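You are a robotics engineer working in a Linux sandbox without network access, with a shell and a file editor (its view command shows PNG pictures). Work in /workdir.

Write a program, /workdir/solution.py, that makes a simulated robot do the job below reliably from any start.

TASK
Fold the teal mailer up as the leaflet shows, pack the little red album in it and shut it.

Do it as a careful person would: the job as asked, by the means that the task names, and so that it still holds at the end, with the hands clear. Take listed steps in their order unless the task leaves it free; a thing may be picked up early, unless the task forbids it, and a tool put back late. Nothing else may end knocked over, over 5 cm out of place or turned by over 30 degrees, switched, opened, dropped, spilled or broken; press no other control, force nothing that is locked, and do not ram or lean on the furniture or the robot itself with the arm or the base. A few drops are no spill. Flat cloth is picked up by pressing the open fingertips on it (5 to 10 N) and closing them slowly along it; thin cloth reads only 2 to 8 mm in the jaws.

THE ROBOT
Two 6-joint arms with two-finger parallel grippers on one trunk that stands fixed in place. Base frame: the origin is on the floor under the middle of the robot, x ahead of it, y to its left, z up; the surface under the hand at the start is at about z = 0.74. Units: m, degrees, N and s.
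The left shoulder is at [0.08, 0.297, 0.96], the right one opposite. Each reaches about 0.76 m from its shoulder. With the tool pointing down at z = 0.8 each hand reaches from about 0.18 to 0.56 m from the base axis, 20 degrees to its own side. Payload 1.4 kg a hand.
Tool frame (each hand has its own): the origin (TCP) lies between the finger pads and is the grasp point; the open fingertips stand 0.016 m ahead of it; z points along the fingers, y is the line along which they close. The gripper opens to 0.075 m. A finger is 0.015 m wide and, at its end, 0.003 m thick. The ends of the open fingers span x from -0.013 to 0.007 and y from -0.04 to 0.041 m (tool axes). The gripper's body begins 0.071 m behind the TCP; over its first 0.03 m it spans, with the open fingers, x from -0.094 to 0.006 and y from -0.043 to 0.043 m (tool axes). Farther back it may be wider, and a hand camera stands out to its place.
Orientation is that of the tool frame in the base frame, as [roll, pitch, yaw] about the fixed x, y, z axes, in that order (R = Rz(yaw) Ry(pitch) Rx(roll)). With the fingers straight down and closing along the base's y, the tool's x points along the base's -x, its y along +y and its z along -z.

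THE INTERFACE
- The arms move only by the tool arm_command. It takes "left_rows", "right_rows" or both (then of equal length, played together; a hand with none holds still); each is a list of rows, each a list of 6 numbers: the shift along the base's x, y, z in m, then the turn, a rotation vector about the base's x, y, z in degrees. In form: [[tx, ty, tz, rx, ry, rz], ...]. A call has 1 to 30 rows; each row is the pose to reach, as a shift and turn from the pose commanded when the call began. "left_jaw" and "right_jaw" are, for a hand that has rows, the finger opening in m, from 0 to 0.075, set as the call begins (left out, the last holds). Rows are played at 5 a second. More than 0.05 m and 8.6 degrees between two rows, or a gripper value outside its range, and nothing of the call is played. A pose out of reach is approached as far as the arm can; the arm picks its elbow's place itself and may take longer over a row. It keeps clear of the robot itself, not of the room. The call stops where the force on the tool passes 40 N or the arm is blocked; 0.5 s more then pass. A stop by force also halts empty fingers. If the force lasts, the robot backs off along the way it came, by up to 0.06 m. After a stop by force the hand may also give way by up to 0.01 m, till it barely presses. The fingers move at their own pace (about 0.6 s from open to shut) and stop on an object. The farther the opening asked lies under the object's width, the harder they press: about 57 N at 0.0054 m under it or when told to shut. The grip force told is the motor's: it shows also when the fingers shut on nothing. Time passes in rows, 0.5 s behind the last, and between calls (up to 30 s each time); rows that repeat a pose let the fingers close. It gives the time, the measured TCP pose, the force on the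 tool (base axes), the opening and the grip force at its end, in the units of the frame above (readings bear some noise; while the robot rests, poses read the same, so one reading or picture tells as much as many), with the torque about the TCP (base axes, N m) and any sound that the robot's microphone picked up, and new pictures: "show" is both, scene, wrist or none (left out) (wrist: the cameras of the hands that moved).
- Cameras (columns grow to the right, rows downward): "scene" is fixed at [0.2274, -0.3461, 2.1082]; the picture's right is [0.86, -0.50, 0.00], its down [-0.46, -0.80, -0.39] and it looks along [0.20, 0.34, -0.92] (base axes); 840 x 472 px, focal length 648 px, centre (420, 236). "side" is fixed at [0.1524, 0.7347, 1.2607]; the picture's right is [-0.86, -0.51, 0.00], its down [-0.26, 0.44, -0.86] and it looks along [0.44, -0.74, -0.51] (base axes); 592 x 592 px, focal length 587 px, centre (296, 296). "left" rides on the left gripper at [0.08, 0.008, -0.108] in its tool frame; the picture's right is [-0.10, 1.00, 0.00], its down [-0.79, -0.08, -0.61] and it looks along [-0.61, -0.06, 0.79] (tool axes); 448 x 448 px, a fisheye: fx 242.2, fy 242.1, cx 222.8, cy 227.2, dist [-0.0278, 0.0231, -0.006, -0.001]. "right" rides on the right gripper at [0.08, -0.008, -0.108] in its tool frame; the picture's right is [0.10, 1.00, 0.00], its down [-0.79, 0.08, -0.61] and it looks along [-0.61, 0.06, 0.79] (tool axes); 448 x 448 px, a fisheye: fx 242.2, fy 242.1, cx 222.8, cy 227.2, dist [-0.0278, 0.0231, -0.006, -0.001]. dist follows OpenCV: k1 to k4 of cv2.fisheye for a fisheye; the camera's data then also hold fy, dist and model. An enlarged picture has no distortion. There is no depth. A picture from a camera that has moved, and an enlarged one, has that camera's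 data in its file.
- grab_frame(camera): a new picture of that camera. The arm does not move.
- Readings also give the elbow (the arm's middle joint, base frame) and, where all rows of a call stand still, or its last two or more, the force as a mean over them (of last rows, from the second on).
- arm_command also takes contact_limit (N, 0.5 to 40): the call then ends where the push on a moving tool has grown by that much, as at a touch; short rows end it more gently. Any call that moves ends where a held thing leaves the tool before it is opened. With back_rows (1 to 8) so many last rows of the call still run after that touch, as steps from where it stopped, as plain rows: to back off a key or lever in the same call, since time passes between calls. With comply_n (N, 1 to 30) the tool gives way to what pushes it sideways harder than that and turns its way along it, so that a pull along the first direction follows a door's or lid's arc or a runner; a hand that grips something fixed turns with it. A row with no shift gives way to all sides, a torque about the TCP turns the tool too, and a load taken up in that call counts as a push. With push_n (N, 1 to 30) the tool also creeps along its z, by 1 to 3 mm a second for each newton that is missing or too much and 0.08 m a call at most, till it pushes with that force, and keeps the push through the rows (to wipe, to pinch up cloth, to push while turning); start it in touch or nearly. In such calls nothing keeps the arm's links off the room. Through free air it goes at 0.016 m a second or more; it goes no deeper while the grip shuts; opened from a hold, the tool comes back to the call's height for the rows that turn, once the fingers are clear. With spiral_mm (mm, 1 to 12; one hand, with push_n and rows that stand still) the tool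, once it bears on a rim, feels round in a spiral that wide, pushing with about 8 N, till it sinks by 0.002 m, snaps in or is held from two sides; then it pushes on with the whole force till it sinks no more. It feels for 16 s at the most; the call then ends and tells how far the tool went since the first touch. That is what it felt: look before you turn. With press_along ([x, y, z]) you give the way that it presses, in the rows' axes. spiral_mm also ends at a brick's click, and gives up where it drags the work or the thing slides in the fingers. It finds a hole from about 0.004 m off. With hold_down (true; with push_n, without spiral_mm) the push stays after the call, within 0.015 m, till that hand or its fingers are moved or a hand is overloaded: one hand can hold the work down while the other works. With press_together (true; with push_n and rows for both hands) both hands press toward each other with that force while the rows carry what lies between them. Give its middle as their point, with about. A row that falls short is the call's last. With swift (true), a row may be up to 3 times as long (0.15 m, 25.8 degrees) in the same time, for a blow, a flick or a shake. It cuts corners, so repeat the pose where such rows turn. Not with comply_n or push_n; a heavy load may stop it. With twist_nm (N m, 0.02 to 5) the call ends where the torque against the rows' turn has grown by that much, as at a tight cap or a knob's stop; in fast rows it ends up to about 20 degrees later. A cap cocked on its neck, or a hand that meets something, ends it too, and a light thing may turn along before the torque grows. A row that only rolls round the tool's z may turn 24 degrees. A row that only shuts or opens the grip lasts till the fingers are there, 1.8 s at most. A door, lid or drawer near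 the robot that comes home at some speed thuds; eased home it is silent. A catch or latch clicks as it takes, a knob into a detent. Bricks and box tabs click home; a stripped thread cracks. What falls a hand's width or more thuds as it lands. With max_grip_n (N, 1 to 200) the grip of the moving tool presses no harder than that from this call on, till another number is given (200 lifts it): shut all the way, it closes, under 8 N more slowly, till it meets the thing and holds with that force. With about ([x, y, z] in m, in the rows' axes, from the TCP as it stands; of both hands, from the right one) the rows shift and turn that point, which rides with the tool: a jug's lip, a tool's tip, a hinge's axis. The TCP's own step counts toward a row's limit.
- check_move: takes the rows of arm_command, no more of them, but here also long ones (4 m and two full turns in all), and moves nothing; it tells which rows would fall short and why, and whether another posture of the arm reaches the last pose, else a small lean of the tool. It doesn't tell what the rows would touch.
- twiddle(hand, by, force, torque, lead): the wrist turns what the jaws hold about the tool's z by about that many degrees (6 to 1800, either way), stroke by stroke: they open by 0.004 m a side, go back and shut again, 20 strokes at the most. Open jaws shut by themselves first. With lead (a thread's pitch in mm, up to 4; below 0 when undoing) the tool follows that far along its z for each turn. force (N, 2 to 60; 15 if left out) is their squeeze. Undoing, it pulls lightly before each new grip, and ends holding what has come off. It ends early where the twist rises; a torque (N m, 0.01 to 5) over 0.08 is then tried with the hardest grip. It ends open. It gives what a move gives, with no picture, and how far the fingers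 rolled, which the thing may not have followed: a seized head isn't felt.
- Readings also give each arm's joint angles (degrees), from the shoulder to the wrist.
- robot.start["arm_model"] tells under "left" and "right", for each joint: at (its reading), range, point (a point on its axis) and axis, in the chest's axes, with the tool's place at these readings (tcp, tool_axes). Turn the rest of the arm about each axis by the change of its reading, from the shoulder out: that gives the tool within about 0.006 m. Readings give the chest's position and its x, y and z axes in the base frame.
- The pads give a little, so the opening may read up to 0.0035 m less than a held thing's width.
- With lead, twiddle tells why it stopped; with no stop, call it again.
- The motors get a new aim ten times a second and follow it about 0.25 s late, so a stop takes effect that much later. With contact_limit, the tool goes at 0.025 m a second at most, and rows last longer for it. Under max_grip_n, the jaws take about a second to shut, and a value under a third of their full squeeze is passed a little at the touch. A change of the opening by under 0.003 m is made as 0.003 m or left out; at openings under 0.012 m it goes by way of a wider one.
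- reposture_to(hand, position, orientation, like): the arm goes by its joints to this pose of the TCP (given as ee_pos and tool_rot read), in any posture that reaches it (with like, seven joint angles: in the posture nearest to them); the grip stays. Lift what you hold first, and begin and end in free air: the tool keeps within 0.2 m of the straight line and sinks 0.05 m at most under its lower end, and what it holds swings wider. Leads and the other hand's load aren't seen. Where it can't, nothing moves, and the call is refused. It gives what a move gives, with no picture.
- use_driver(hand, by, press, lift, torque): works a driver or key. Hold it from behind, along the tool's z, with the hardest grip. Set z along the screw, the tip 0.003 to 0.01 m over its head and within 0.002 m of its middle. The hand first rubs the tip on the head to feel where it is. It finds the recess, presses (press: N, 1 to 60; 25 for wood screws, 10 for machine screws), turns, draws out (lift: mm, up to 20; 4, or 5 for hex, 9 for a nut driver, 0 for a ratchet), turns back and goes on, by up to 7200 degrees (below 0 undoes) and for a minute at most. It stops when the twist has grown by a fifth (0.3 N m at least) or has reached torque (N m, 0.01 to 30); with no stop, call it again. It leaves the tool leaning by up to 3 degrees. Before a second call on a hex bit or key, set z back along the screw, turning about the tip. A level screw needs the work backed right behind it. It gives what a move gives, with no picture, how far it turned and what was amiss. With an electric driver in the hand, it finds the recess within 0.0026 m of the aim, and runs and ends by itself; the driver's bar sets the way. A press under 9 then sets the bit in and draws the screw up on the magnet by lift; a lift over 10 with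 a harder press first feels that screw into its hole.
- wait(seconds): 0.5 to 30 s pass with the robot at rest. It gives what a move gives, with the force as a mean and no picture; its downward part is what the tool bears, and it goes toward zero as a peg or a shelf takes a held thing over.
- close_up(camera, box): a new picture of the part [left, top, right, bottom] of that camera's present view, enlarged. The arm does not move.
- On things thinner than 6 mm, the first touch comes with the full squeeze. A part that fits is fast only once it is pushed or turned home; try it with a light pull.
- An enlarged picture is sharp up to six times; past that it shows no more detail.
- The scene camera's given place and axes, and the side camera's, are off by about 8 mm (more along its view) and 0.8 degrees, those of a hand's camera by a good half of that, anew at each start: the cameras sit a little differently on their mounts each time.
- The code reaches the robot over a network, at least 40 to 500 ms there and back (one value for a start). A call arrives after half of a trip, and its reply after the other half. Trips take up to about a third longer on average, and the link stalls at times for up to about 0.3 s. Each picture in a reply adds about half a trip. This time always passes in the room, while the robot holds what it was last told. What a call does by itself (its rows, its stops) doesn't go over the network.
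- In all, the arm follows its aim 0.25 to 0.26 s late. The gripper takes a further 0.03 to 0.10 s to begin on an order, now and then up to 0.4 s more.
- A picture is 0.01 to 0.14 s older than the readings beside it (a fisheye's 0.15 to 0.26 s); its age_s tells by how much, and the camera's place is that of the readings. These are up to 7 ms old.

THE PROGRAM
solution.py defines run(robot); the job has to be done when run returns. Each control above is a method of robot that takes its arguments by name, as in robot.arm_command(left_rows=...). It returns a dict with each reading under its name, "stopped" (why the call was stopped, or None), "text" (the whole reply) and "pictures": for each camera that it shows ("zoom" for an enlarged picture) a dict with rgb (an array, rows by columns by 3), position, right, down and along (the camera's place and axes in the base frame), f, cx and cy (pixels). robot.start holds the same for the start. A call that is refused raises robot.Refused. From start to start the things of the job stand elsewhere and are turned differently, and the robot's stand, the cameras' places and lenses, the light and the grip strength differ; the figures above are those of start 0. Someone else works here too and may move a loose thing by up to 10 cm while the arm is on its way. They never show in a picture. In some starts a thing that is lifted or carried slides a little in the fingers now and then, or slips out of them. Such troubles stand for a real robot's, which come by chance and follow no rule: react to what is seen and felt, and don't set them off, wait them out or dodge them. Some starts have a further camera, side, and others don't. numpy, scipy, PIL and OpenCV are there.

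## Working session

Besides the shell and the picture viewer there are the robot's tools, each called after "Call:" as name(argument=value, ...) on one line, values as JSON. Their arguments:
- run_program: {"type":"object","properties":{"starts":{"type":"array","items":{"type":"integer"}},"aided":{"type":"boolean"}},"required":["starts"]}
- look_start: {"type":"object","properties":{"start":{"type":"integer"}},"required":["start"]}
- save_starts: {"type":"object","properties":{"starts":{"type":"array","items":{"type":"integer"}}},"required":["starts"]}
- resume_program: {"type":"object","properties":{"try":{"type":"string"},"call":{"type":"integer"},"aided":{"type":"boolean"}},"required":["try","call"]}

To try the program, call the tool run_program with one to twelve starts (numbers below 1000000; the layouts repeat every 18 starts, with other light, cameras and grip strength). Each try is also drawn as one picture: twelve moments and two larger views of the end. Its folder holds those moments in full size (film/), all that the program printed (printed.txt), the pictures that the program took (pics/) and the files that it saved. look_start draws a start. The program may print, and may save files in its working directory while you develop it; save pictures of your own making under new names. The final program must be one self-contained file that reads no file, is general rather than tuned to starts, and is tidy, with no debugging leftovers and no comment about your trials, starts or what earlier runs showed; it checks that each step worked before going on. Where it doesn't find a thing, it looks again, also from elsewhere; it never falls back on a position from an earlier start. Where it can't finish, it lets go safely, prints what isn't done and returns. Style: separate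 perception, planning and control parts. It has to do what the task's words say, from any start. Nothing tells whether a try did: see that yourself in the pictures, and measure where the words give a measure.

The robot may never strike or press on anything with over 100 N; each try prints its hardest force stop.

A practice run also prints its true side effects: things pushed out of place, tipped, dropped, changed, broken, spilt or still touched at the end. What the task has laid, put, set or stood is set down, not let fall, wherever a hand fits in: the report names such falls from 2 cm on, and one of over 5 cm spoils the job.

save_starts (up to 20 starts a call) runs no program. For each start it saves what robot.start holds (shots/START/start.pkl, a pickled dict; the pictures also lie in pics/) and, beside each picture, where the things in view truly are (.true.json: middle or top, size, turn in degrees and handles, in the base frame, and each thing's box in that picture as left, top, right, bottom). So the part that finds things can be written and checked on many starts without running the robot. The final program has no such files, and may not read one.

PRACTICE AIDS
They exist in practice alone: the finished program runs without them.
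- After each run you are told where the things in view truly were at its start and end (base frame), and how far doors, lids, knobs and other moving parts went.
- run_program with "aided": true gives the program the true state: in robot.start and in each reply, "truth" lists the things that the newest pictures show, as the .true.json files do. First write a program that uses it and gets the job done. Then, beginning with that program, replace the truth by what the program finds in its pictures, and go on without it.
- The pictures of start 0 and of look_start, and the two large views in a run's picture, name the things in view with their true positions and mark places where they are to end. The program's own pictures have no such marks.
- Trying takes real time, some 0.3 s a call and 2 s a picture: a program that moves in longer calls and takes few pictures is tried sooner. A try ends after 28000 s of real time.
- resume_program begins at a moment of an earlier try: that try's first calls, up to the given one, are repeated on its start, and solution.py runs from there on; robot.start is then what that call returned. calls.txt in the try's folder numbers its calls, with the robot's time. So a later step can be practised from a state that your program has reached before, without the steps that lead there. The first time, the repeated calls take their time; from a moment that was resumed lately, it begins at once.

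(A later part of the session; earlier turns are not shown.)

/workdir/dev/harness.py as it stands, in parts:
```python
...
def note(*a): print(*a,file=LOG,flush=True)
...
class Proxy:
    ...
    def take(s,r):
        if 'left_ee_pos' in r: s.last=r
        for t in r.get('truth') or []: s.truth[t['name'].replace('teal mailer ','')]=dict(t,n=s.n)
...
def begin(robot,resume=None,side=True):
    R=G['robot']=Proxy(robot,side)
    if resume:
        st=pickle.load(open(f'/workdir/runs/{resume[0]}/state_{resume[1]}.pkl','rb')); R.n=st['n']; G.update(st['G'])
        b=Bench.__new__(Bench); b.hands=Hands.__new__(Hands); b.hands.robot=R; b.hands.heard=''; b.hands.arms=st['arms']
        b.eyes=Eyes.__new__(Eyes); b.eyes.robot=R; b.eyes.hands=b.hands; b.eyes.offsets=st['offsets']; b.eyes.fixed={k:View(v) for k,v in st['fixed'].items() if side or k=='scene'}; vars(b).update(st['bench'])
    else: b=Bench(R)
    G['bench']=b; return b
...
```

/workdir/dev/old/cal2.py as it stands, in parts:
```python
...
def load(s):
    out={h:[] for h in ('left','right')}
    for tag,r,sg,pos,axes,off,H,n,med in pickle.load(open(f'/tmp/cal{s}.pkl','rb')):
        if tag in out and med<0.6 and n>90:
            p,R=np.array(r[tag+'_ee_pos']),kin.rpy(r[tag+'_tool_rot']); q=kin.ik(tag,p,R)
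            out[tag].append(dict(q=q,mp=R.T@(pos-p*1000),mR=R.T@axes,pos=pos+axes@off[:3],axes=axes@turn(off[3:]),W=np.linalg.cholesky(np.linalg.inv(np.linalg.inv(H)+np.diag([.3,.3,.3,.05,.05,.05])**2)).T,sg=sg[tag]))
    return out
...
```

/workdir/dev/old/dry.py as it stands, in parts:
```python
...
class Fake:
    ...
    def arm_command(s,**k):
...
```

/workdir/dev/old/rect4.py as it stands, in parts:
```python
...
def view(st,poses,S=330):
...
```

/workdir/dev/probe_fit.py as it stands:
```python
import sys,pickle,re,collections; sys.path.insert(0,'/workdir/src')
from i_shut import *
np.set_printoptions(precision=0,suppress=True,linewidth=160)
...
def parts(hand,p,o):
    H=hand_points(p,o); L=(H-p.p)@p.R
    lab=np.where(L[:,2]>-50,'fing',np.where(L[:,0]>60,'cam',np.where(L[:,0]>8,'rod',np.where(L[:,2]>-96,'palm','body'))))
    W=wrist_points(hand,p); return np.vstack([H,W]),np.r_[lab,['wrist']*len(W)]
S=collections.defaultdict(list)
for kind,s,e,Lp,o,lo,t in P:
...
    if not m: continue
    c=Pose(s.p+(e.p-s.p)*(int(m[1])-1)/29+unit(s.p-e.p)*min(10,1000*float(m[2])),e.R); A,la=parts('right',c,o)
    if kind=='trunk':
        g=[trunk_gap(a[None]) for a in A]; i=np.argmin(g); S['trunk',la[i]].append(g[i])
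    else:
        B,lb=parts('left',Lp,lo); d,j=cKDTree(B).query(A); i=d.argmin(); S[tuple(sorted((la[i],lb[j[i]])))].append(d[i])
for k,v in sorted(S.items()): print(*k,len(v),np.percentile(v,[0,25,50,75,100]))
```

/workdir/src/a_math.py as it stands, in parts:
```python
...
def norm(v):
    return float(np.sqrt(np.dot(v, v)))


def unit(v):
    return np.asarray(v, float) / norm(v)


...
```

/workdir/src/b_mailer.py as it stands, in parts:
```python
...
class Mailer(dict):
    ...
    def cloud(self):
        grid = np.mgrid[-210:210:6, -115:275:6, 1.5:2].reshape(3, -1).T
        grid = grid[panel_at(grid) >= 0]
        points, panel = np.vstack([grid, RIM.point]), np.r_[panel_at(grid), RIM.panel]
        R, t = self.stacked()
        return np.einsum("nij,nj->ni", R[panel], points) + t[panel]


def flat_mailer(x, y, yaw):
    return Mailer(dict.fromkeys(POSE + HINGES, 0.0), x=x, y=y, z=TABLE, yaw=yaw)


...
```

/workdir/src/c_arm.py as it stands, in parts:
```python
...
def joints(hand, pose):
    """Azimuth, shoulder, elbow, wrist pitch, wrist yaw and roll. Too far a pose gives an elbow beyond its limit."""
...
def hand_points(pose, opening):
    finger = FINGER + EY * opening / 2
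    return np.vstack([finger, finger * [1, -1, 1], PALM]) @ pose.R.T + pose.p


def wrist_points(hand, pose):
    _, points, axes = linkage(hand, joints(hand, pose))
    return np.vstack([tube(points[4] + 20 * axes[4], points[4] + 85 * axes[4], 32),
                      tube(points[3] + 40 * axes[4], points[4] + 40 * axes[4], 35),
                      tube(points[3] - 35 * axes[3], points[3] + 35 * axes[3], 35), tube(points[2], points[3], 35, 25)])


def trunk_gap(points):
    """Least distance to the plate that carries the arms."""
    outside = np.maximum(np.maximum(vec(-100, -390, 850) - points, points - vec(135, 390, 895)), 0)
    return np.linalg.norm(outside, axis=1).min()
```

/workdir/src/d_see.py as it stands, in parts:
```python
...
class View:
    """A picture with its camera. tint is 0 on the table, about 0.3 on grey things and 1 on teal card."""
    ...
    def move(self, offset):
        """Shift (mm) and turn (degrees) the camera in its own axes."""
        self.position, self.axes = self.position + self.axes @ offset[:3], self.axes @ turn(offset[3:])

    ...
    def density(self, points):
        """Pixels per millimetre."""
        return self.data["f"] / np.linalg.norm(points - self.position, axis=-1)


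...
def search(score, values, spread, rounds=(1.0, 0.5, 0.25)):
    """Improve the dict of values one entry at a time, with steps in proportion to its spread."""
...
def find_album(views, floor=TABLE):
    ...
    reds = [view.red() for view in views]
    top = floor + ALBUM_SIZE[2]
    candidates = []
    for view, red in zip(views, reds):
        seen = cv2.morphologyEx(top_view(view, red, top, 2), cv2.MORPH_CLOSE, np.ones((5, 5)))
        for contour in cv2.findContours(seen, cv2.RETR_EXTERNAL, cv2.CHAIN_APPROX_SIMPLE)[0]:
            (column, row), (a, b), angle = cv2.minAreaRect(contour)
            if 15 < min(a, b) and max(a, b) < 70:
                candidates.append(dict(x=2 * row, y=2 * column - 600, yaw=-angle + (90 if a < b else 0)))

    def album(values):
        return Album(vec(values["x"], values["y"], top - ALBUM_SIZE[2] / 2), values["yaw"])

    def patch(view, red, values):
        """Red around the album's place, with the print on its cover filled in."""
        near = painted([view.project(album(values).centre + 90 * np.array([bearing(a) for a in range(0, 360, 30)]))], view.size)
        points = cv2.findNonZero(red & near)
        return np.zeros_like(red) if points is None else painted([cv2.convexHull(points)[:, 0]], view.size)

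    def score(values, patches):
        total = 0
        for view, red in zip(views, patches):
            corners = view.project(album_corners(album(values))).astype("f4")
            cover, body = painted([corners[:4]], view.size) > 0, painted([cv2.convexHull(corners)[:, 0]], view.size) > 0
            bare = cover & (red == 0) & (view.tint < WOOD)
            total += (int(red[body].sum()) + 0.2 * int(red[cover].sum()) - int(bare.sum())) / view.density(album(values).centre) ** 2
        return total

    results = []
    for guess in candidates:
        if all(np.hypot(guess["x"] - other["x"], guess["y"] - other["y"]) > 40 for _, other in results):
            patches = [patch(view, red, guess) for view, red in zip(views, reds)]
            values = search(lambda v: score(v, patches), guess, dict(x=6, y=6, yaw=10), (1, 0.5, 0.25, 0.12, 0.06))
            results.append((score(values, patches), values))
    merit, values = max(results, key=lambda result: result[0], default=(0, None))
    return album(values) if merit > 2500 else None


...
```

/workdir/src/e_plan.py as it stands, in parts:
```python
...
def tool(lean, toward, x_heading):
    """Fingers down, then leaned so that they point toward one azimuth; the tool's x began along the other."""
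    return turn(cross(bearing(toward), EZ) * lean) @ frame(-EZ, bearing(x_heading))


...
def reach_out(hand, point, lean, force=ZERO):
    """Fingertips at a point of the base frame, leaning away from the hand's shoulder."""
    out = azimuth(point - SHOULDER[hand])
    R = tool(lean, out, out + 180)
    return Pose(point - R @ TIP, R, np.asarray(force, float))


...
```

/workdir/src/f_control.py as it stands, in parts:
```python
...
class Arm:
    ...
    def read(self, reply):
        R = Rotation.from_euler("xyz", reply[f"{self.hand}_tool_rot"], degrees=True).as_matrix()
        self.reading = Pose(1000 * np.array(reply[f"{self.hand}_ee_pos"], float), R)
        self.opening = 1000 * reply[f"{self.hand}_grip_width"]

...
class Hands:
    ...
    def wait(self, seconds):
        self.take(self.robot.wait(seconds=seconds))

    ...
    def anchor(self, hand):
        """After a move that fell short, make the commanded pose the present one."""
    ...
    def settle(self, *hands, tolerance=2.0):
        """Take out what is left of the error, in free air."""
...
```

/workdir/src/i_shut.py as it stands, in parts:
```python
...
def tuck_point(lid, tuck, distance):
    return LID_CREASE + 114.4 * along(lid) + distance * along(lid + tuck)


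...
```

Call:
run_program(starts=[3])

```text
start 3: the program ran to its end; ended at 79 s after 496 calls; force stops 0; side effects: none; picture: runs/099_start3/film.png
truly, at the start (base frame, m): teal mailer middle [0.402, 0.168, 0.741], turned -118.0 degrees; little red album middle [0.428, -0.156, 0.751], turned 89.0 degrees; teal mailer inside top [0.405, 0.166, 0.743], turned -118.0 degrees; teal mailer front wall middle [0.327, 0.208, 0.741], turned to 0.0 degrees (shut 90.0, open 0.0); teal mailer right inner wall middle [0.316, 0.01, 0.741], turned to 0.0 degrees (shut 90.0, open 0.0); teal mailer left front ear middle [0.383, 0.31, 0.741], turned to -0.0 degrees (shut 90.0, open 0.0); teal mailer right wall top middle [0.33, 0.036, 0.741], turned to 0.0 degrees (shut 90.0, open 0.0); teal mailer left outer wall middle [0.459, 0.273, 0.741], turned to -0.0 degrees (shut 90.0, open 0.0); teal mailer right outer wall middle [0.344, 0.062, 0.741], turned to -0.0 degrees (shut 90.0, open 0.0); teal mailer left wall top middle [0.473, 0.3, 0.741], turned to 0.0 degrees (shut 90.0, open 0.0); teal mailer right front ear middle [0.272, 0.106, 0.741], turned to -0.0 degrees (shut 90.0, open 0.0); teal mailer back wall middle [0.477, 0.127, 0.741], turned to -0.0 degrees (shut 90.0, open 0.0); teal mailer left inner wall middle [0.487, 0.325, 0.741], turned to 0.0 degrees (shut 90.0, open 0.0); teal mailer right back ear middle [0.42, 0.026, 0.741], turned to 0.0 degrees (shut 90.0, open 0.0); teal mailer left back ear middle [0.531, 0.23, 0.741], turned to 0.0 degrees (shut 90.0, open 0.0); teal mailer right lid wing middle [0.504, -0.003, 0.741], turned to 0.0 degrees (shut 90.0, open 0.0)
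truly, at the end (base frame, m): teal mailer middle [0.402, 0.168, 0.741], turned -118.0 degrees; little red album middle [0.428, -0.156, 0.751], turned 89.0 degrees; teal mailer inside top [0.405, 0.166, 0.743], turned -118.0 degrees; teal mailer right outer wall middle [0.344, 0.062, 0.741], turned to -0.0 degrees (shut 90.0, open 0.0); teal mailer right wall top middle [0.33, 0.036, 0.741], turned to 0.0 degrees (shut 90.0, open 0.0); teal mailer right back ear middle [0.42, 0.026, 0.741], turned to 0.0 degrees (shut 90.0, open 0.0); teal mailer right inner wall middle [0.316, 0.01, 0.741], turned to 0.0 degrees (shut 90.0, open 0.0); teal mailer right front ear middle [0.272, 0.106, 0.741], turned to -0.0 degrees (shut 90.0, open 0.0); teal mailer back wall middle [0.477, 0.127, 0.741], turned to -0.0 degrees (shut 90.0, open 0.0); teal mailer front wall middle [0.327, 0.208, 0.741], turned to 0.0 degrees (shut 90.0, open 0.0); teal mailer right lid wing middle [0.504, -0.003, 0.741], turned to 0.0 degrees (shut 90.0, open 0.0); teal mailer lid middle [0.551, 0.087, 0.741], turned to -0.0 degrees (shut 90.0, open 0.0); teal mailer left outer wall middle [0.459, 0.273, 0.741], turned to -0.0 degrees (shut 90.0, open 0.0); teal mailer left back ear middle [0.531, 0.23, 0.741], turned to 0.0 degrees (shut 90.0, open 0.0); teal mailer left front ear middle [0.383, 0.31, 0.741], turned to -0.0 degrees (shut 90.0, open 0.0); teal mailer left wall top middle [0.473, 0.3, 0.741], turned to 0.0 degrees (shut 90.0, open 0.0)
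truly, parts that move: teal mailer front wall turns from 90 (shut) to 0 (open) degrees: 0 at the start, 0 to 0 on the way, 0 at the end; teal mailer right inner wall turns from 90 (shut) to 0 (open) degrees: 0 at the start, 0 to 0 on the way, 0 at the end; teal mailer left front ear turns from 90 (shut) to 0 (open) degrees: -0 at the start, -0 to -0 on the way, -0 at the end; teal mailer right wall top turns from 90 (shut) to 0 (open) degrees: 0 at the start, 0 to 0 on the way, 0 at the end; teal mailer left outer wall turns from 90 (shut) to 0 (open) degrees: -0 at the start, -0 to -0 on the way, -0 at the end; teal mailer right outer wall turns from 90 (shut) to 0 (open) degrees: -0 at the start, -0 to -0 on the way, -0 at the end; teal mailer left wall top turns from 90 (shut) to 0 (open) degrees: 0 at the start, 0 to 0 on the way, 0 at the end; teal mailer right front ear turns from 90 (shut) to 0 (open) degrees: -0 at the start, -0 to -0 on the way, -0 at the end
```

```bash
cd /workdir; python dev/probe_fit.py; python - <<'E'
import sys,pickle,re; sys.path.insert(0,'/workdir/src')
from i_shut import *
P=pickle.load(open('runs/099_start3/probes.pkl','rb'))
for i in (1,170,171): print(P[i][0],P[i][-1][:320].replace('\n',' | '))
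E
```

```text
body cam 7 [1. 2. 2. 3. 4.]
body fing 3 [2. 2. 2. 2. 2.]
body palm 5 [1. 2. 2. 2. 2.]
body wrist 7 [ 3.  5. 11. 13. 20.]
cam cam 1 [6. 6. 6. 6. 6.]
cam fing 1 [2. 2. 2. 2. 2.]
cam palm 9 [1. 2. 2. 3. 9.]
cam rod 5 [1. 2. 3. 3. 3.]
cam wrist 28 [1. 3. 4. 5. 8.]
fing fing 38 [ 0.  1.  1.  2. 16.]
fing palm 44 [ 0.  1.  1.  2. 19.]
fing rod 1 [3. 3. 3. 3. 3.]
fing wrist 4 [ 4.  5.  7.  8. 11.]
palm palm 34 [ 1.  1.  2.  3. 17.]
palm rod 1 [1. 1. 1. 1. 1.]
palm wrist 36 [ 2.  5.  6.  9. 13.]
rod wrist 5 [ 3.  3.  3.  6. 14.]
trunk body 13 [ 0.  0.  8. 16. 35.]
trunk cam 45 [ 0.  0.  0. 19. 48.]
trunk fing 41 [ 0.  0. 17. 25. 47.]
trunk palm 42 [ 0.  1.  8. 20. 46.]
trunk wrist 4 [ 1.  9. 17. 21. 22.]
wrist wrist 24 [ 3.  7. 10. 17. 25.]
trunk right hand would fall short: row 30 (row 30: the arm would meet the robot's body; short by 0.01 m and 0.0 degrees; no clear posture reaches the last pose from here; it does with the tool turned by [-15.0, 3.0, -3.0] degrees about the base axes)
hand right hand would fall short: row 26, 27, 28, 29, 30 (row 26: the arm would meet the other arm; short by 0.008 m and 0.0 degrees; no clear posture reaches the last pose from here; it does with the tool turned by [7.0, -13.0, 0.0] degrees about the base axes)
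hand right hand would fall short: row 22, 23, 24, 25, 26, 27, 28, 29, 30 (row 22: the arm would meet the other arm; short by 0.008 m and 0.0 degrees; no clear posture reaches the last pose from here; it does with the tool turned by [10.0, -28.0, 0.0] degrees about the base axes)
```

```bash
cd /workdir; cat > dev/probe2.py <<'E'
import sys,pickle,re,collections; sys.path.insert(0,'/workdir/src')
from i_shut import *
np.set_printoptions(precision=0,suppress=True,linewidth=200)
P=pickle.load(open('/workdir/runs/099_start3/probes.pkl','rb')); C={'trunk':[],'hand':[]}
for kind,s,e,Lp,o,lo,t in P:
    m=re.search(r"\(row (\d+): the arm would meet (?:the robot's body|the other arm); short by ([\d.]+) m",t)
    if m and int(m[1])>1: C[kind].append((Pose(s.p+(e.p-s.p)*(int(m[1])-1)/29+unit(s.p-e.p)*min(10,1000*float(m[2])),e.R),Lp))
def sd(p):
    q=np.maximum(vec(-100,-390,850)-p,p-vec(135,390,895)); return np.linalg.norm(np.maximum(q,0),axis=-1)+np.minimum(q.max(-1),0)
if __name__=='__main__':
  for z in range(10,-240,-25):
    print(z,np.array([min(sd(c.p+c.R@vec(x,0,z)) for c,_ in C['trunk']) for x in range(-100,101,20)]))
  for c,_ in C['trunk'][:14]:
    H=hand_points(c,20); i=sd(H).argmin(); print(c.p,joints('right',c),H[i],(H[i]-c.p)@c.R,sd(H[i]).round())
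E
python dev/probe2.py
```

```text
10 [ -6. -10.  -9. -11.  -8.  -5.  -2.  -2.  -8. -18. -18.]
-15 [-16. -19. -18.  -9.  -1.   4.  -8. -14. -16. -22. -22.]
-40 [-16.  -8.   1.   9.  18.   9.  -3. -16. -20. -22. -22.]
-65 [  3.  11.  17.  19.  22.  10.  -2. -14. -19. -17. -22.]
-90 [ 21.  30.  38.  39.  33.  22.   6.  -4. -11. -22. -22.]
-115 [ 20.  35.  39.  43.  39.  31.  13.   4. -14. -18. -21.]
-140 [ 11.  16.  20.  24.  28.  27.  19.   7.   6.  -0. -17.]
-165 [-6.  4.  6. 10. 17. 21. 24. 27. 18.  6. -4.]
-190 [-14.  -1.  10.  16.  23.  26.  18.   7.   3.  -7.  -7.]
-215 [ -7.   6.  15.  27.  17.   7.  -3. -13. -16. -22. -19.]
[130. -80. 891.] [ 76. -57. 173.   4.  -2. -10.] [  88. -213.  873.] [  84.   20. -110.] -22.0
[ 256. -193.  862.] [ 64.  32. 123.  61. -42. -37.] [157. -95. 842.] [-94.  43. -95.] 24.0
[ 182. -134.  819.] [ 44.   7. 138.  34.  11.   4.] [ 132. -227.  913.] [  98.  -20. -100.] 18.0
[184. -58. 846.] [ 65.  17. 116.  46.  -2.  -6.] [147. -51. 893.] [  6.  36. -48.] 12.0
[236. -41. 834.] [ 61.  -2. 163. -19. -24. 110.] [112.   4. 882.] [  98.  -20. -100.] -13.0
[256.   5. 810.] [ 66.  21. 124.  16.  -7. -58.] [146.  37. 892.] [-94.  43. -95.] 11.0
[ 265. -126.  815.] [ 56.   2. 151.  -1. -25.  -3.] [ 130. -203.  866.] [  98.   20. -130.] -5.0
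[ 227. -182.  877.] [ 77.  -5. 152.  28. -58.  14.] [ 101. -245.  885.] [  98.   20. -100.] -10.0
[ 308. -187.  807.] [ 57.  22. 162. -32. -45. -75.] [ 127. -130.  885.] [ -61.   25. -195.] -8.0
[ 235. -149.  767.] [ 51.  12. 148.  10.  -2. -51.] [162. -76. 862.] [-94.  43. -95.] 27.0
[ 322. -120.  775.] [ 61.  35. 139.  -5. -42. -79.] [149. -63. 871.] [ -61.   25. -195.] 14.0
[241.   9. 824.] [ 64.  11. 137.   5.   6. -83.] [131. -10. 881.] [-94.  43. -71.] -4.0
[283. -27. 818.] [ 49.   9. 152. -31.   0.  12.] [ 150. -121.  834.] [  98.   20. -130.] 22.0
[304.  -4. 875.] [ 75.  49.  92.  62. -60. -55.] [132.  84. 895.] [ -72.   12. -180.] -0.0
```

```bash
cd /workdir; cat > /tmp/t.py <<'E'
import sys; sys.path.insert(0,'/workdir/src')
from i_shut import *
np.set_printoptions(precision=0,suppress=True,linewidth=200)
box=flat_mailer(408,3,-59); edge=vec(-23,0,-4)
def wedge(lid,tuck,slope): return at(box,tuck_point(lid,tuck,46.3),tool(37-slope,90,-90),edge)
def body(h,p,o): return np.vstack([hand_points(p,o),wrist_points(h,p)])
for R in (tool(48,-15,-160),tool(55,-15,-160),tool(55,-30,-170),tool(58,-5,-160)):
  L=at(box,(0,65,47),R); B=body('left',L,0); print('left',joints('left',L),(B[:,2].min()-TABLE).round(), cKDTree(box.but({k:90 for k in HINGES},lid=50,tuck=0).cloud()).query(B)[0].min().round())
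  for st in ((54,0,45),(88,0,48),(87,35,42),(57,75,28)):
    p=wedge(*st); A=body('right',p,20); d,j=cKDTree(B).query(A); i=d.argmin(); print('  ',st,d[i].round(),(A[i]-p.p)@p.R,(B[j[i]]-L.p)@L.R,joints('right',p),trunk_gap(A).round())
E
python /tmp/t.py; ALL=1 S=10 W=150 python dev/n.py 097 lower_lid
```

```text
left [-21.  40. 104.   2. -37.   7.] 41.0 1.0
   (54, 0, 45) 55.0 [-122.   46. -159.] [ -92.  -67. -205.] [42. 42. 71. 76.  1. 11.] 153.0
   (88, 0, 48) 42.0 [-129.    9. -135.] [-51. -43. -71.] [42. 44. 88. 59.  2. 11.] 92.0
   (87, 35, 42) 42.0 [-125.   27. -136.] [-37. -43. -71.] [43. 43. 95. 47.  1. 11.] 86.0
   (57, 75, 28) 62.0 [-94.  36. -58.] [ -8. -43. -71.] [ 43.  31. 102.  38.  -2.  12.] 87.0
left [-19.  41. 109.  -9. -42.   5.] 37.0 2.0
   (54, 0, 45) 73.0 [-94.  36. -58.] [-51. -43. -83.] [42. 42. 71. 76.  1. 11.] 153.0
   (88, 0, 48) 48.0 [-126.   26. -136.] [-51. -43. -71.] [42. 44. 88. 59.  2. 11.] 92.0
   (87, 35, 42) 48.0 [-125.   27. -136.] [-37. -43. -71.] [43. 43. 95. 47.  1. 11.] 86.0
   (57, 75, 28) 69.0 [-94.  36. -58.] [-23. -43. -71.] [ 43.  31. 102.  38.  -2.  12.] 87.0
left [-17.  48.  93.  15. -51.  20.] 40.0 2.0
   (54, 0, 45) 80.0 [-122.   46. -159.] [ -98.  -89. -204.] [42. 42. 71. 76.  1. 11.] 153.0
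   (88, 0, 48) 60.0 [-129.    9. -135.] [-65. -43. -71.] [42. 44. 88. 59.  2. 11.] 92.0
   (87, 35, 42) 61.0 [-125.   27. -136.] [-37. -43. -71.] [43. 43. 95. 47.  1. 11.] 86.0
   (57, 75, 28) 84.0 [-94.  36. -58.] [-23. -43. -71.] [ 43.  31. 102.  38.  -2.  12.] 87.0
left [-21.  38. 120. -27. -36.   2.] 24.0 2.0
   (54, 0, 45) 58.0 [-94.  36. -58.] [-80. -43. -83.] [42. 42. 71. 76.  1. 11.] 153.0
   (88, 0, 48) 35.0 [-126.   26. -136.] [-65. -43. -71.] [42. 44. 88. 59.  2. 11.] 92.0
   (87, 35, 42) 37.0 [-125.   27. -136.] [-51. -43. -71.] [43. 43. 95. 47.  1. 11.] 86.0
   (57, 75, 28) 58.0 [-94.  36. -58.] [-37. -43. -71.] [ 43.  31. 102.  38.  -2.  12.] 87.0
## start10
[492] [406 4] -59 n601 b4 | b=91 lt=79(+11) li=100(-10) l=50 lw=87(+3) rw=87 rt=80(+10) t=-3 ri=99(-9)
[494] wedge r [2 -98 58] e=[1 4 -2] F=[1 -3 2] w=19.9
[494] stop l [0 62 45] e=[0 -3 -1] F=[2 5 -2] w=0.0
[495] peek wedge: b=91 lt=79 f=90 li=100 l=88 lw=89 rw=89 rt=80 ri=99
! 496 ['stopped in row 1 (left hand): the arm was blocked (hand on something outside); the commanded pose is now the measured one']
SETBACK bend_tuck a move was stopped: stopped in row 1 (left hand): the arm was blocked (hand on something outside); the commanded pose is now the mea
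```

```bash
cd /workdir; ALL=1 S=2 W=130 V='lt=80\(\+10\).*XXX|stop l' python dev/n.py 097 take_front | sed -E 's/ [lr][ti]=[-0-9]+(\([-+0-9]+\))?//g' | awk '/=== fold_back_wall/{p=1} /=== place_album/{p=0} !p' 
```

```text
## start2
[183] [368 48] -84 z44 p-15 n849 b3 | 4 b=4 f=38
[195] [370 47] -83 n824 b9 | b=33 lo=5 f=48
=== crease_back_wall 195
[200] [370 51] -99 z2 n786 b9 | b=33 f=86
[211] [355 34] -55 n800 b2 | b=32 f=75
grips r:56,-78,122
=== fold_front_wall 211
[216] [354 33] -55 z3 n798 b2 | b=32 f=75
[222] [355 33] -55 z2 n721 b2 | b=34 f=76
grips r:56,-77,122 l:-102,180,-35
[223] over l [-92 -43 52] e=[-4 1 4] F=[-2 2 5] w=2.1
[223] over r [49 -61 -3] e=[3 3 -8] F=[2 -4 -6] w=2.3
[224] peek back over: tilt=35 lbe=-6 l=8 f=46
[233] [366 32] -84 n749 b5 | b=82 f=83
=== place_album 456
[462] [377 104] -89 n779 b15 |
[469] [378 103] -88 n677 b16 | rw=4(-3)
grips l:-109,192,-48 r:112,193,-133
[474] [452 0] -90 n702 b15 | dxy=[0 -2]
grips l:-110,193,-48 r:111,193,-133
[476] peek twisted: lw=96 l=14 rw=94
[478] peek swung: lw=96 l=36 rw=96
[483] [456 2] -90 n406 b14 | lw=92 l=37 rw=91
grips l:-111,191,-49 r:114,196,-132
=== fold_wings 483
[489] [456 2] -90 z2 n473 b14 | lw=92 l=37 rw=85
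[497] [456 1] -90 n571 b15 | b=91 lw=92 l=37 f=90 rw=85
[507] [455 3] -90 n660 b12 | lw=85(+6) l=36 rw=85
grips r:51,258,-111
[509] peek lid down: lw=88 l=83 f=90 t=-14 rw=88
[516] [406 5] -59 z2 n703 b3 | b=91 lw=88(+3) l=52 f=90 t=-4(-3) rw=88
=== lower_lid 516
[524] [405 4] -59 n585 b3 | b=91 lw=88 l=52 t=-4 rw=88
[526] wedge r [2 -101 58] e=[2 1 -1] F=[1 -5 2] w=20.1
[527] peek wedge: b=91 lw=89 l=88 f=90 rw=89
[528] wedge r [3 -88 31] e=[3 6 -4] F=[0 -5 0] w=20.1
[529] peek wedge: b=91 lw=89 l=87 f=92 t=43 rw=89
[530] wedge r [2 -79 82] e=[2 15 -2] F=[0 -6 -1] w=20.1
[531] peek wedge: b=91 lw=88 l=76 f=91 t=36 rw=88
[532] wedge r [2 -74 96] e=[2 11 -4] F=[1 -7 -1] w=20.1
[533] peek wedge: tilt=3 b=91 lw=88 l=72 f=91 t=40 rw=88
[534] wedge r [1 -49 92] e=[1 24 5] F=[0 -3 1] w=20.1
[535] peek wedge: tilt=3 b=90 lw=88 l=61 f=91 t=93 rw=88
[540] [405 3] -58 n547 b2 | dxy=[-2 0] b=90 lw=88 l=61 f=91 t=49 rw=88
=== bend_tuck 540
[545] [405 2] -58 n510 b1 | b=90 lw=88 l=60 f=91 t=49 rw=88
want [62. 48.]
[549] astride r [-2 -81 83] e=[-2 2 1] F=[1 -4 0] w=75.0
[550] peek astride: b=90 lw=88 l=60 f=91 t=51 rw=88
want [57 72]
[551] astride r [-2 -67 80] e=[-2 3 2] F=[-1 -2 2] w=75.0
[552] peek astride: tilt=2 b=90 lw=88 l=56 f=91 t=73 rw=88
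want [55 100]
[553] astride r [-1 -48 72] e=[-1 2 3] F=[0 -4 2] w=75.0
[554] peek astride: tilt=3 b=90 lw=88 l=55 f=91 t=98 rw=88
want [55 118]
[555] astride r [-1 -33 70] e=[-2 4 5] F=[0 -2 3] w=60.2
[556] peek astride: tilt=3 b=90 lw=87 l=51 f=91 t=114 rw=87
want [55 130]
[557] astride r [-1 -20 71] e=[-1 5 6] F=[-1 3 -1] w=45.6
[558] peek astride: b=90 lw=87 l=45 f=91 t=126 rw=87
! 559 ['stopped in row 4 (right hand): the held thing left the tool; the commanded pose is now the measured one']
want [55 146]
[559] astride r [-1 -4 82] e=[0 0 0] F=[0 1 1] w=29.5
[560] peek astride: b=90 lw=85 l=36 f=91 t=144 rw=85
want [55 128]
[561] astride r [-5 -13 75] e=[-5 13 11] F=[0 0 2] w=48.1
[562] peek astride: b=90 lw=81 l=30 f=91 t=78 rw=81
want [55 100]
[563] astride r [-4 -39 75] e=[-4 10 6] F=[-1 0 -2] w=66.1
[564] peek astride: b=90 lw=81 l=30 f=91 t=78 rw=81
want [55 82]
[565] astride r [-4 -55 80] e=[-4 7 4] F=[0 -3 1] w=75.0
[566] peek astride: b=90 lw=82 l=31 f=91 t=78 rw=82
[571] [391 -9] -58 n595 b2 | b=90 lw=82(+8) l=31 f=91 t=78 rw=82(+5)
=== overfold_tuck 571
[578] [389 -12] -58 z2 p-2 n526 b3 | dxy=[0 -2] tilt=4 b=90 lw=81(+9) l=30 t=63(+3) rw=81(+6)
[581] flap r [-1 -4 129] e=[-2 37 46] F=[1 -9 9] w=46.2
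[582] peek astride: tilt=10 b=90 lw=78 l=27 f=90 t=70 rw=77
want 58 115 [-3. 33. 53.]
[583] astride r [-3 5 132] e=[-3 45 55] F=[0 -5 14] w=38.6
[584] peek astride: tilt=12 b=90 lw=78 l=29 f=90 t=70 rw=78
want 63 115 [-4. 32. 55.]
[585] astride r [-5 2 126] e=[-6 64 77] F=[1 -6 16] w=39.0
[586] peek astride: tilt=10 b=89 lw=78 l=29 f=90 t=70 rw=78
want 68 114 [-3. 31. 60.]
[587] astride r [-3 -2 124] e=[-9 66 82] F=[-2 -3 14] w=39.0
[588] peek astride: tilt=8 b=89 lw=78 l=29 f=90 t=70 rw=78
want 72 112 [-4. 37. 64.]
[589] astride r [-5 4 124] e=[-10 73 87] F=[0 -6 18] w=39.0
[590] peek astride: tilt=10 b=89 lw=78 l=30 f=90 t=70 rw=78
want 75 110 [-5. 39. 68.]
[591] astride r [-5 6 124] e=[-11 76 90] F=[0 -7 18] w=39.1
[592] peek astride: tilt=11 b=89 lw=78 l=30 f=90 t=70 rw=78
want 75 110 [-5. 39. 68.]
[593] astride r [-5 7 124] e=[-11 76 90] F=[2 -6 18] w=39.1
[594] peek astride: tilt=11 b=88 lw=78 l=30 f=90 t=70 rw=78
[595] open r [-6 -29 138] e=[-3 1 0] F=[1 -4 -1] w=58.0
[596] peek open: tilt=2 b=89 lw=54 l=25 t=64 rw=54
[601] [386 -17] -57 n365 b3 | dxy=[-1 -3] b=89 lw=54(+35) l=26(+11) t=61(+28) rw=53(+34)
SETBACK enter_tuck the tuck flap did not go in behind the front wall at call 601
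```

```bash
cd /workdir; ALL=1 S=2 W=130 python dev/n.py 097 bend_tuck | grep "stop l" | head -10; ALL=1 W=130 python dev/n.py 095 | sed -E 's/ [lr][ti]=[-0-9]+(\([-+0-9]+\))?//g' | grep -v want | head -32; python - <<'E'
import cv2,glob,numpy as np
fs=[f for f in sorted(glob.glob('/workdir/runs/097_start2/pics/*.png'))]
print([f.split('/')[-1] for f in fs[-45:-25]])
E
```

```text
[549] stop l [-1 66 45] e=[-1 1 -2] F=[1 4 -1] w=0.0
[551] stop l [-1 67 44] e=[-1 2 -2] F=[1 3 -1] w=0.0
[553] stop l [-1 67 44] e=[-1 2 -2] F=[1 5 0] w=0.0
[555] stop l [-1 67 44] e=[-1 2 -2] F=[1 4 -2] w=0.0
[557] stop l [0 67 45] e=[0 1 -1] F=[1 2 -1] w=0.0
[559] stop l [0 67 45] e=[0 0 0] F=[1 1 -1] w=0.0
[561] stop l [-1 62 45] e=[-1 -3 -1] F=[-2 -2 0] w=0.0
[563] stop l [-1 62 45] e=[-1 -3 -1] F=[-1 -2 0] w=0.0
[565] stop l [-1 63 45] e=[-1 -2 -1] F=[-2 -3 1] w=0.0
[581] stop l [-3 75 42] e=[-3 11 -5] F=[1 8 -1] w=0.0
## start3
[523] [406 -4] -57 n471 | dxy=[4 0] b=91 t=47 l=60 lw=88 f=91 rw=88(+3)
[529] astride r [0 -85 92] e=[0 -4 -1] F=[0 -4 0] w=74.7
[529] stop l [-2 64 44] e=[-2 -1 -3] F=[2 1 -2] w=0.0
[530] peek astride: b=91 t=50 l=60 lw=88 f=91 rw=88
[531] astride r [1 -71 80] e=[0 -1 1] F=[-1 -2 0] w=74.9
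[531] stop l [-2 65 44] e=[-2 0 -3] F=[1 4 0] w=0.0
[532] peek astride: tilt=2 b=91 t=75 l=59 lw=88 f=91 rw=88
[533] astride r [1 -52 73] e=[1 -1 2] F=[0 -4 2] w=74.9
[533] stop l [-1 66 44] e=[-1 0 -3] F=[2 5 -2] w=0.0
[534] peek astride: tilt=3 b=90 t=100 l=59 lw=88 f=91 rw=88
[535] astride r [2 -38 69] e=[2 -2 3] F=[-1 -4 1] w=60.1
[535] stop l [-1 66 44] e=[-1 1 -3] F=[2 5 -2] w=0.0
[536] peek astride: tilt=3 b=90 t=112 l=56 lw=88 f=91 rw=88
[537] astride r [2 -25 71] e=[2 0 5] F=[-1 3 0] w=45.0
[537] stop l [-1 66 44] e=[-1 1 -3] F=[1 0 -2] w=0.0
[538] peek astride: b=90 t=128 l=51 lw=87 f=91 rw=87
! 539 ['stopped in row 3 (right hand): the held thing left the tool; the commanded pose is now the measured one']
[539] astride r [3 -14 76] e=[0 0 0] F=[0 1 0] w=31.0
[539] stop l [-1 66 44] e=[0 0 0] F=[1 1 -1] w=0.0
[540] peek astride: b=90 t=146 l=48 lw=87 f=91 rw=87
[541] astride r [0 -20 70] e=[-1 7 5] F=[1 -3 2] w=48.4
[541] stop l [-1 70 45] e=[-1 4 -1] F=[0 1 -3] w=0.0
[542] peek astride: tilt=2 b=90 t=120 l=48 lw=87 f=91 rw=87
[543] astride r [-2 -46 72] e=[-2 4 2] F=[0 0 -2] w=65.5
[543] stop l [-1 68 46] e=[-1 2 0] F=[0 0 -1] w=0.0
[544] peek astride: b=90 t=74 l=48 lw=87 f=91 rw=87
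[545] astride r [-2 -62 77] e=[-2 1 0] F=[0 -1 0] w=74.5
[545] stop l [-1 68 47] e=[-1 3 0] F=[0 0 -2] w=0.0
[546] peek astride: b=90 t=74 l=48 lw=87 f=91 rw=87
[551] [406 -3] -59 n516 | dxy=[2 0] b=90 t=74 l=48 lw=87 f=91 rw=87(+4)
=== overfold_tuck 551
['572_zoom.png', '573_left.png', '574_right.png', '577_zoom.png', '579_zoom.png', '581_zoom.png', '583_zoom.png', '585_zoom.png', '587_zoom.png', '588_zoom.png', '589_left.png', '590_right.png', '593_zoom.png', '594_zoom.png', '595_left.png', '596_right.png', '601_zoom.png', '603_zoom.png', '605_zoom.png', '607_zoom.png']
```

```bash
cd /workdir; grep -nE "lt=|===" runs/097_start2/notes.txt | awk -F: '$1>60' | sed -E 's/^([0-9]+):\s*/\1 /' | python -c "
import sys,re
last=None
for l in sys.stdin:
    if '===' in l: print(l.strip()[:50]); continue
    v=re.findall(r'([lr]t)=(\d+)',l); n=re.search(r'\[(\d+)\]',l)
    if dict(v).get('lt')!=last: print(n[1],v)
    last=dict(v).get('lt')
"; for r in 087_start3 087_start9 087_start15 087_start6 096_start3; do echo $r; grep -E "peek (lever|seat|press)" runs/$r/notes.txt | sed -E 's/ [lr][fb]e=[-0-9]+//g' | cut -c1-110; done
```

```text
311 [('lt', '80')]
64 === roll_left_wall done at call 316
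67 === hold_left_wall done at call 331
72 === fold_right_ears done at call 361
75 === raise_right_wall done at call 375
89 === roll_right_wall done at call 402
91 === set_mailer_aside done at call 410
99 === pick_album done at call 442
104 === place_album done at call 456
114 === fold_wings done at call 483
121 === lower_lid done at call 516
139 === bend_tuck done at call 540
179 === overfold_tuck done at call 571
596 [('lt', '2')]
601 [('lt', '0')]
087_start3
  [272] peek lever:  f=88 lo=90 lt=80 b=86 li=100
  [285] peek seat:  f=88 b=88
  [364] peek lever:  f=88 ri=100 rt=80 ro=90
  [378] peek seat:  f=88
087_start9
  [269] peek lever:  lo=90 lt=80 li=101 f=88 b=85
  [280] peek seat:  lt=79 li=100 f=88 b=88
  [360] peek lever:  ri=101 lt=79 rt=80 li=101 f=89 ro=90
  [373] peek seat:  lt=79 li=101 f=89
087_start15
  [299] peek lever:  b=84 lo=90 lt=80 f=87 li=101
  [312] peek seat:  b=88 lt=79 f=87 li=100
  [387] peek lever:  ro=90 rt=80 lt=80 f=88 ri=101 li=100
  [398] peek seat:  rt=86 lt=80 f=89 ri=94 li=100
087_start6
  [249] peek lever:  lo=90 lt=80 li=100 f=87 b=86
  [262] peek seat:  lt=80 li=99 f=88 b=88
  [339] peek lever:  lt=81 li=100 f=87 ro=90 rt=80 ri=100
  [351] peek seat:  lt=81 li=100 f=88 rt=86
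096_start3
  [583] peek press:  t=88 b=91 l=91 lw=89 rw=89 f=90
```

```bash
cd /workdir; grep -h "album (" runs/097_start*/notes.txt | sed 's/array//g; s/  */ /g' | awk '{print}' | python -c "
import sys,re
for l in sys.stdin:
    n=[float(x) for x in re.findall(r'-?\d+\.?\d*',l)]
    if len(n)>7 and (abs(n[5])>5 or abs(n[6])>5 or abs(n[7])>5): print(l.strip())
"; grep -c "album (" runs/097_start*/notes.txt | tr '\n' ' '; ls runs/097_start7/pics | awk -F_ '$1>=380 && $1<=402' | tr '\n' ' '; sed -n '372,380p' runs/097_start7/calls.txt | tr '\n' ';'
```

```text
[70] album (([546., -29., 751.]), 17) (([5.3, 2.3]), 1)
[76] album (([ 607., -177., 751.]), 8) (([5.2, 1.4]), 1)
[394] album (([ 606., -178., 751.]), 14) (([5.6, 4.7]), 5)
[70] album (([ 432., -208., 751.]), -97) (([1.9, 4.1]), 13)
[379] album (([ 619., -174., 751.]), 78) (([7.4, 7.3]), 9)
[67] album (([ 637., -104., 751.]), -81) (([-4.7, -7.6]), 0)
[425] album (([ 497., -126., 751.]), -30) (([-9.4, -0.7]), 51)
[436] album (([ 499., -128., 751.]), -81) (([-8.3, -3.2]), 0)
[74] album (([698., -96., 751.]), 28) (([ 5.3, -2.1]), -1)
[379] album (([ 665., -167., 751.]), -22) (([49.6, 11.4]), 9)
[385] album (([ 624., -175., 751.]), -26) (([8.1, 3.7]), 5)
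runs/097_start1/notes.txt:8 runs/097_start10/notes.txt:9 runs/097_start11/notes.txt:8 runs/097_start2/notes.txt:11 runs/097_start4/notes.txt:5 runs/097_start7/notes.txt:10 381_zoom.json 381_zoom.png 384_zoom.json 384_zoom.png 386_zoom.json 386_zoom.png 388_zoom.json 388_zoom.png 393_zoom.json 393_zoom.png 394_zoom.json 394_zoom.png 395_left.json 395_left.png 396_right.json 396_right.png 398_zoom.json 398_zoom.png 400_zoom.json 400_zoom.png 401_zoom.json 401_zoom.png 402_left.json 402_left.png 372 618.4 s close_up;373 618.6 s grab_frame;374 624.9 s arm_command;375 626.1 s arm_command;376 627.4 s arm_command;377 628.6 s arm_command;378 628.8 s close_up;379 629.0 s grab_frame;380 632.7 s arm_command;
```

```bash
cd /workdir; ls runs/097_start7/pics/*.png | xargs -n1 basename | awk -F_ '$1>=400 && $1<=440' | tr '\n' ' '; python - <<'E'
import cv2,glob,numpy as np
fs=[f for f in sorted(glob.glob('/workdir/runs/097_start7/pics/*.png')) if 404<=int(f.split('/')[-1][:3])<=440]
i=[k for k in range(len(fs)-3) if [('zoom' in f) for f in fs[k:k+4]]==[True,False,True,False]][0]
ims=[cv2.resize(cv2.imread(f),(300,300)) for f in fs[i+2:i+6]]; cv2.imwrite('/tmp/a.png',np.hstack(ims)); print(fs[i+2])
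E
```

```text
400_zoom.png 401_zoom.png 402_left.png 403_right.png 408_zoom.png 409_zoom.png 410_left.png 411_right.png 415_zoom.png 416_right.png 421_zoom.png 422_right.png 427_zoom.png 428_right.png 432_zoom.png 433_right.png 439_zoom.png 440_right.png /workdir/runs/097_start7/pics/421_zoom.png
```

View /tmp/a.png

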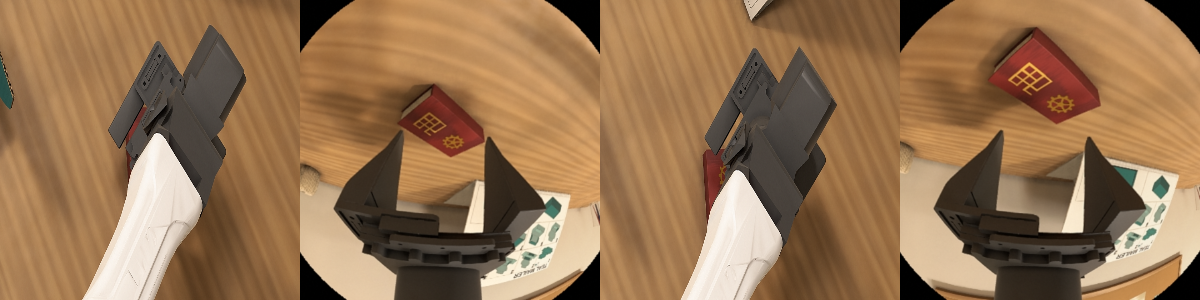

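```bash
cd /workdir; cat > /tmp/t.py <<'E'
import sys,json; sys.path.insert(0,'/workdir/src')
from i_shut import *
out=[]
for n in ('421_zoom','422_right','427_zoom','428_right'):
    im=cv2.imread(f'/workdir/runs/097_start7/pics/{n}.png'); v=View(dict(rgb=im[...,::-1],position=[0,0,1],along=[0,0,-1],right=[1,0,0])); r=v.red()
    im[r>0]=(255,0,255); out.append(cv2.resize(im,(300,300)))
cv2.imwrite('/tmp/a.png',np.hstack(out))
E
python /tmp/t.py
```

```text
(no output)
```

View /tmp/a.png

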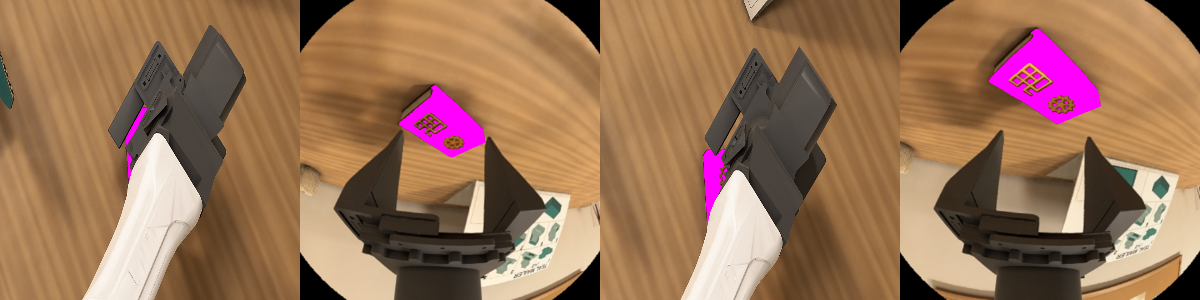

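```bash
cd /workdir; cat src/a_math.py | sed -n 1,40p; python - <<'E'
p='/workdir/src/d_see.py'; s=open(p).read()
s=s.replace('''                candidates.append(dict(x=2 * row, y=2 * column - 600, yaw=-angle + (90 if a < b else 0)))
''','''                candidates.append((cv2.contourArea(contour), dict(x=2 * row, y=2 * column - 600, yaw=-angle + (90 if a < b else 0))))
    if not candidates:
        return None
    guesses = [guess for _, guess in sorted(candidates, key=lambda candidate: -candidate[0])[:3]]
''')
s=s.replace("/ view.density(album(values).centre) ** 2","/ view.density(album(guesses[0]).centre) ** 2")
s=s.replace('''    for guess in candidates:
        if all(np.hypot(guess["x"] - other["x"], guess["y"] - other["y"]) > 40 for _, other in results):
            patches = [patch(view, red, guess) for view, red in zip(views, reds)]
            values = search(lambda v: score(v, patches), guess, dict(x=6, y=6, yaw=10), (1, 0.5, 0.25, 0.12, 0.06))
            results.append((score(values, patches), values))
    merit, values = max(results, key=lambda result: result[0], default=(0, None))
''','''    for guess in guesses:
        patches = [patch(view, red, guess) for view, red in zip(views, reds)]
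        values = search(lambda v: score(v, patches), guess, dict(x=6, y=6, yaw=10), (1, 0.5, 0.25, 0.12, 0.06))
        results.append((score(values, patches), values))
    merit, values = max(results, key=lambda result: result[0])
''')
open(p,'w').write(s)
E
```

```text
from collections import namedtuple
from contextlib import suppress

import cv2
import numpy as np
from scipy.optimize import least_squares
from scipy.spatial import cKDTree
from scipy.spatial.transform import Rotation

EX, EY, EZ = np.eye(3)
ZERO = np.zeros(3)
TABLE = 740.0


class Setback(Exception):
    """A step did not work out."""


class Slip(Setback):
    """What the jaws pressed on has left them."""


def require(condition, complaint):
    if not condition:
        raise Setback(complaint)


def cos(deg):
    return np.cos(np.radians(deg))


def sin(deg):
    return np.sin(np.radians(deg))


def vec(*values):
    return np.array(values, float)


def norm(v):
```

```bash
cd /workdir; cat > solution.py <<'E'
import sys; sys.path.insert(0,'/workdir/dev')
from harness import *
def run(robot):
    b=begin(robot); H=b.hands
    def show(tag,r): note(tag,r['stopped'],[ (np.array(r[h+'_ee_pos'])*1000).round(1) for h in HANDS],[r[h+'_contact_force'][2] for h in HANDS],[l for l in r['text'].split('\n') if 'reach' in l])
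    H.move({'left':reach_out('left',vec(350,200,TABLE+10),0),'right':reach_out('right',vec(350,-330,TABLE+25),0)},{'left':0,'right':0}); H.settle(*HANDS)
    z=[0]*6
    for both in (0,1):
        show('press',robot.arm_command(left_rows=[[0,0,-0.01*i,0,0,0] for i in (1,2,3,4,4,4)]))
        show('stop',robot.arm_command(right_rows=[[0,0,-0.01*i,0,0,0] for i in range(1,14)],**({'left_rows':[z]*13} if both else {})))
        show('wait',robot.wait(seconds=1))
        show('up',robot.arm_command(left_rows=[[0,0,0.01*i,0,0,0] for i in (1,2,3,4,4,4)],right_rows=[[0,0,0.005*i,0,0,0] for i in (1,2,3,4,4,4)]))
        H.take(robot.wait(seconds=0.5)); H.anchor('left'); H.anchor('right')
        H.move({'left':reach_out('left',vec(350,200,TABLE+10),0),'right':reach_out('right',vec(350,-330,TABLE+25),0)}); H.settle(*HANDS)
    H.move({'left':reach_out('left',vec(350,200,TABLE+100),0),'right':reach_out('right',vec(350,-330,TABLE+100),0)})
    show('before',robot.wait(seconds=0.5))
    show('short',robot.arm_command(left_rows=[[0,0.005*i,0,0,0,0] for i in range(1,21)],right_rows=[[0.03*min(i,20-i),0,0,0,0,0] for i in range(1,21)]))
    show('zero',robot.arm_command(left_rows=[z]*10,right_rows=[z]*10))
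E
```

```text
(no output)
```

Call:
run_program(starts=[3], aided=true)

```text
start 3: the program ran to its end; ended at 47 s after 30 calls; force stops 2, the hardest at 44 N; side effects: none; picture: runs/100_start3/film.png
truly, at the start (base frame, m): teal mailer middle [0.402, 0.168, 0.741], turned -118.0 degrees; little red album middle [0.428, -0.156, 0.751], turned 89.0 degrees; teal mailer inside top [0.405, 0.166, 0.743], turned -118.0 degrees; teal mailer front wall middle [0.327, 0.208, 0.741], turned to 0.0 degrees (shut 90.0, open 0.0); teal mailer right inner wall middle [0.316, 0.01, 0.741], turned to 0.0 degrees (shut 90.0, open 0.0); teal mailer left front ear middle [0.383, 0.31, 0.741], turned to -0.0 degrees (shut 90.0, open 0.0); teal mailer right wall top middle [0.33, 0.036, 0.741], turned to 0.0 degrees (shut 90.0, open 0.0); teal mailer left outer wall middle [0.459, 0.273, 0.741], turned to -0.0 degrees (shut 90.0, open 0.0); teal mailer right outer wall middle [0.344, 0.062, 0.741], turned to -0.0 degrees (shut 90.0, open 0.0); teal mailer left wall top middle [0.473, 0.3, 0.741], turned to 0.0 degrees (shut 90.0, open 0.0); teal mailer right front ear middle [0.272, 0.106, 0.741], turned to -0.0 degrees (shut 90.0, open 0.0); teal mailer back wall middle [0.477, 0.127, 0.741], turned to -0.0 degrees (shut 90.0, open 0.0); teal mailer left inner wall middle [0.487, 0.325, 0.741], turned to 0.0 degrees (shut 90.0, open 0.0); teal mailer right back ear middle [0.42, 0.026, 0.741], turned to 0.0 degrees (shut 90.0, open 0.0); teal mailer left back ear middle [0.531, 0.23, 0.741], turned to 0.0 degrees (shut 90.0, open 0.0); teal mailer right lid wing middle [0.504, -0.003, 0.741], turned to 0.0 degrees (shut 90.0, open 0.0)
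truly, at the end (base frame, m): teal mailer middle [0.402, 0.168, 0.742], turned -118.0 degrees; little red album middle [0.428, -0.156, 0.751], turned 89.0 degrees; teal mailer inside top [0.405, 0.166, 0.743], turned -118.0 degrees; teal mailer front wall middle [0.327, 0.208, 0.742], turned to 0.0 degrees (shut 90.0, open 0.0); teal mailer left front ear middle [0.383, 0.31, 0.742], turned to 0.0 degrees (shut 90.0, open 0.0); teal mailer left outer wall middle [0.459, 0.273, 0.742], turned to 0.0 degrees (shut 90.0, open 0.0); teal mailer left wall top middle [0.473, 0.3, 0.742], turned to -0.0 degrees (shut 90.0, open 0.0); teal mailer right front ear middle [0.272, 0.106, 0.742], turned to 0.0 degrees (shut 90.0, open 0.0); teal mailer back wall middle [0.477, 0.127, 0.742], turned to -0.0 degrees (shut 90.0, open 0.0); teal mailer left inner wall middle [0.487, 0.325, 0.742], turned to -0.0 degrees (shut 90.0, open 0.0); teal mailer right outer wall middle [0.344, 0.062, 0.742], turned to 0.0 degrees (shut 90.0, open 0.0); teal mailer left back ear middle [0.531, 0.23, 0.742], turned to -0.0 degrees (shut 90.0, open 0.0); teal mailer right wall top middle [0.33, 0.036, 0.742], turned to -0.0 degrees (shut 90.0, open 0.0); teal mailer right back ear middle [0.42, 0.026, 0.742], turned to -0.0 degrees (shut 90.0, open 0.0); teal mailer right inner wall middle [0.316, 0.01, 0.742], turned to -0.0 degrees (shut 90.0, open 0.0); teal mailer lid middle [0.551, 0.087, 0.742], turned to 0.0 degrees (shut 90.0, open 0.0)
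truly, parts that move: teal mailer front wall turns from 90 (shut) to 0 (open) degrees: 0 at the start, 0 to 0.1 on the way, 0 at the end; teal mailer right inner wall turns from 90 (shut) to 0 (open) degrees: 0 at the start, 0 to 0 on the way, -0 at the end; teal mailer left front ear turns from 90 (shut) to 0 (open) degrees: -0 at the start, -0 to -0 on the way, 0 at the end; teal mailer right wall top turns from 90 (shut) to 0 (open) degrees: 0 at the start, 0 to 0 on the way, -0 at the end; teal mailer left outer wall turns from 90 (shut) to 0 (open) degrees: -0 at the start, -0 to -0 on the way, 0 at the end; teal mailer right outer wall turns from 90 (shut) to 0 (open) degrees: -0 at the start, -0 to -0 on the way, 0 at the end; teal mailer left wall top turns from 90 (shut) to 0 (open) degrees: 0 at the start, 0 to 0 on the way, -0 at the end; teal mailer right front ear turns from 90 (shut) to 0 (open) degrees: -0 at the start, -0 to -0 on the way, 0 at the end
```

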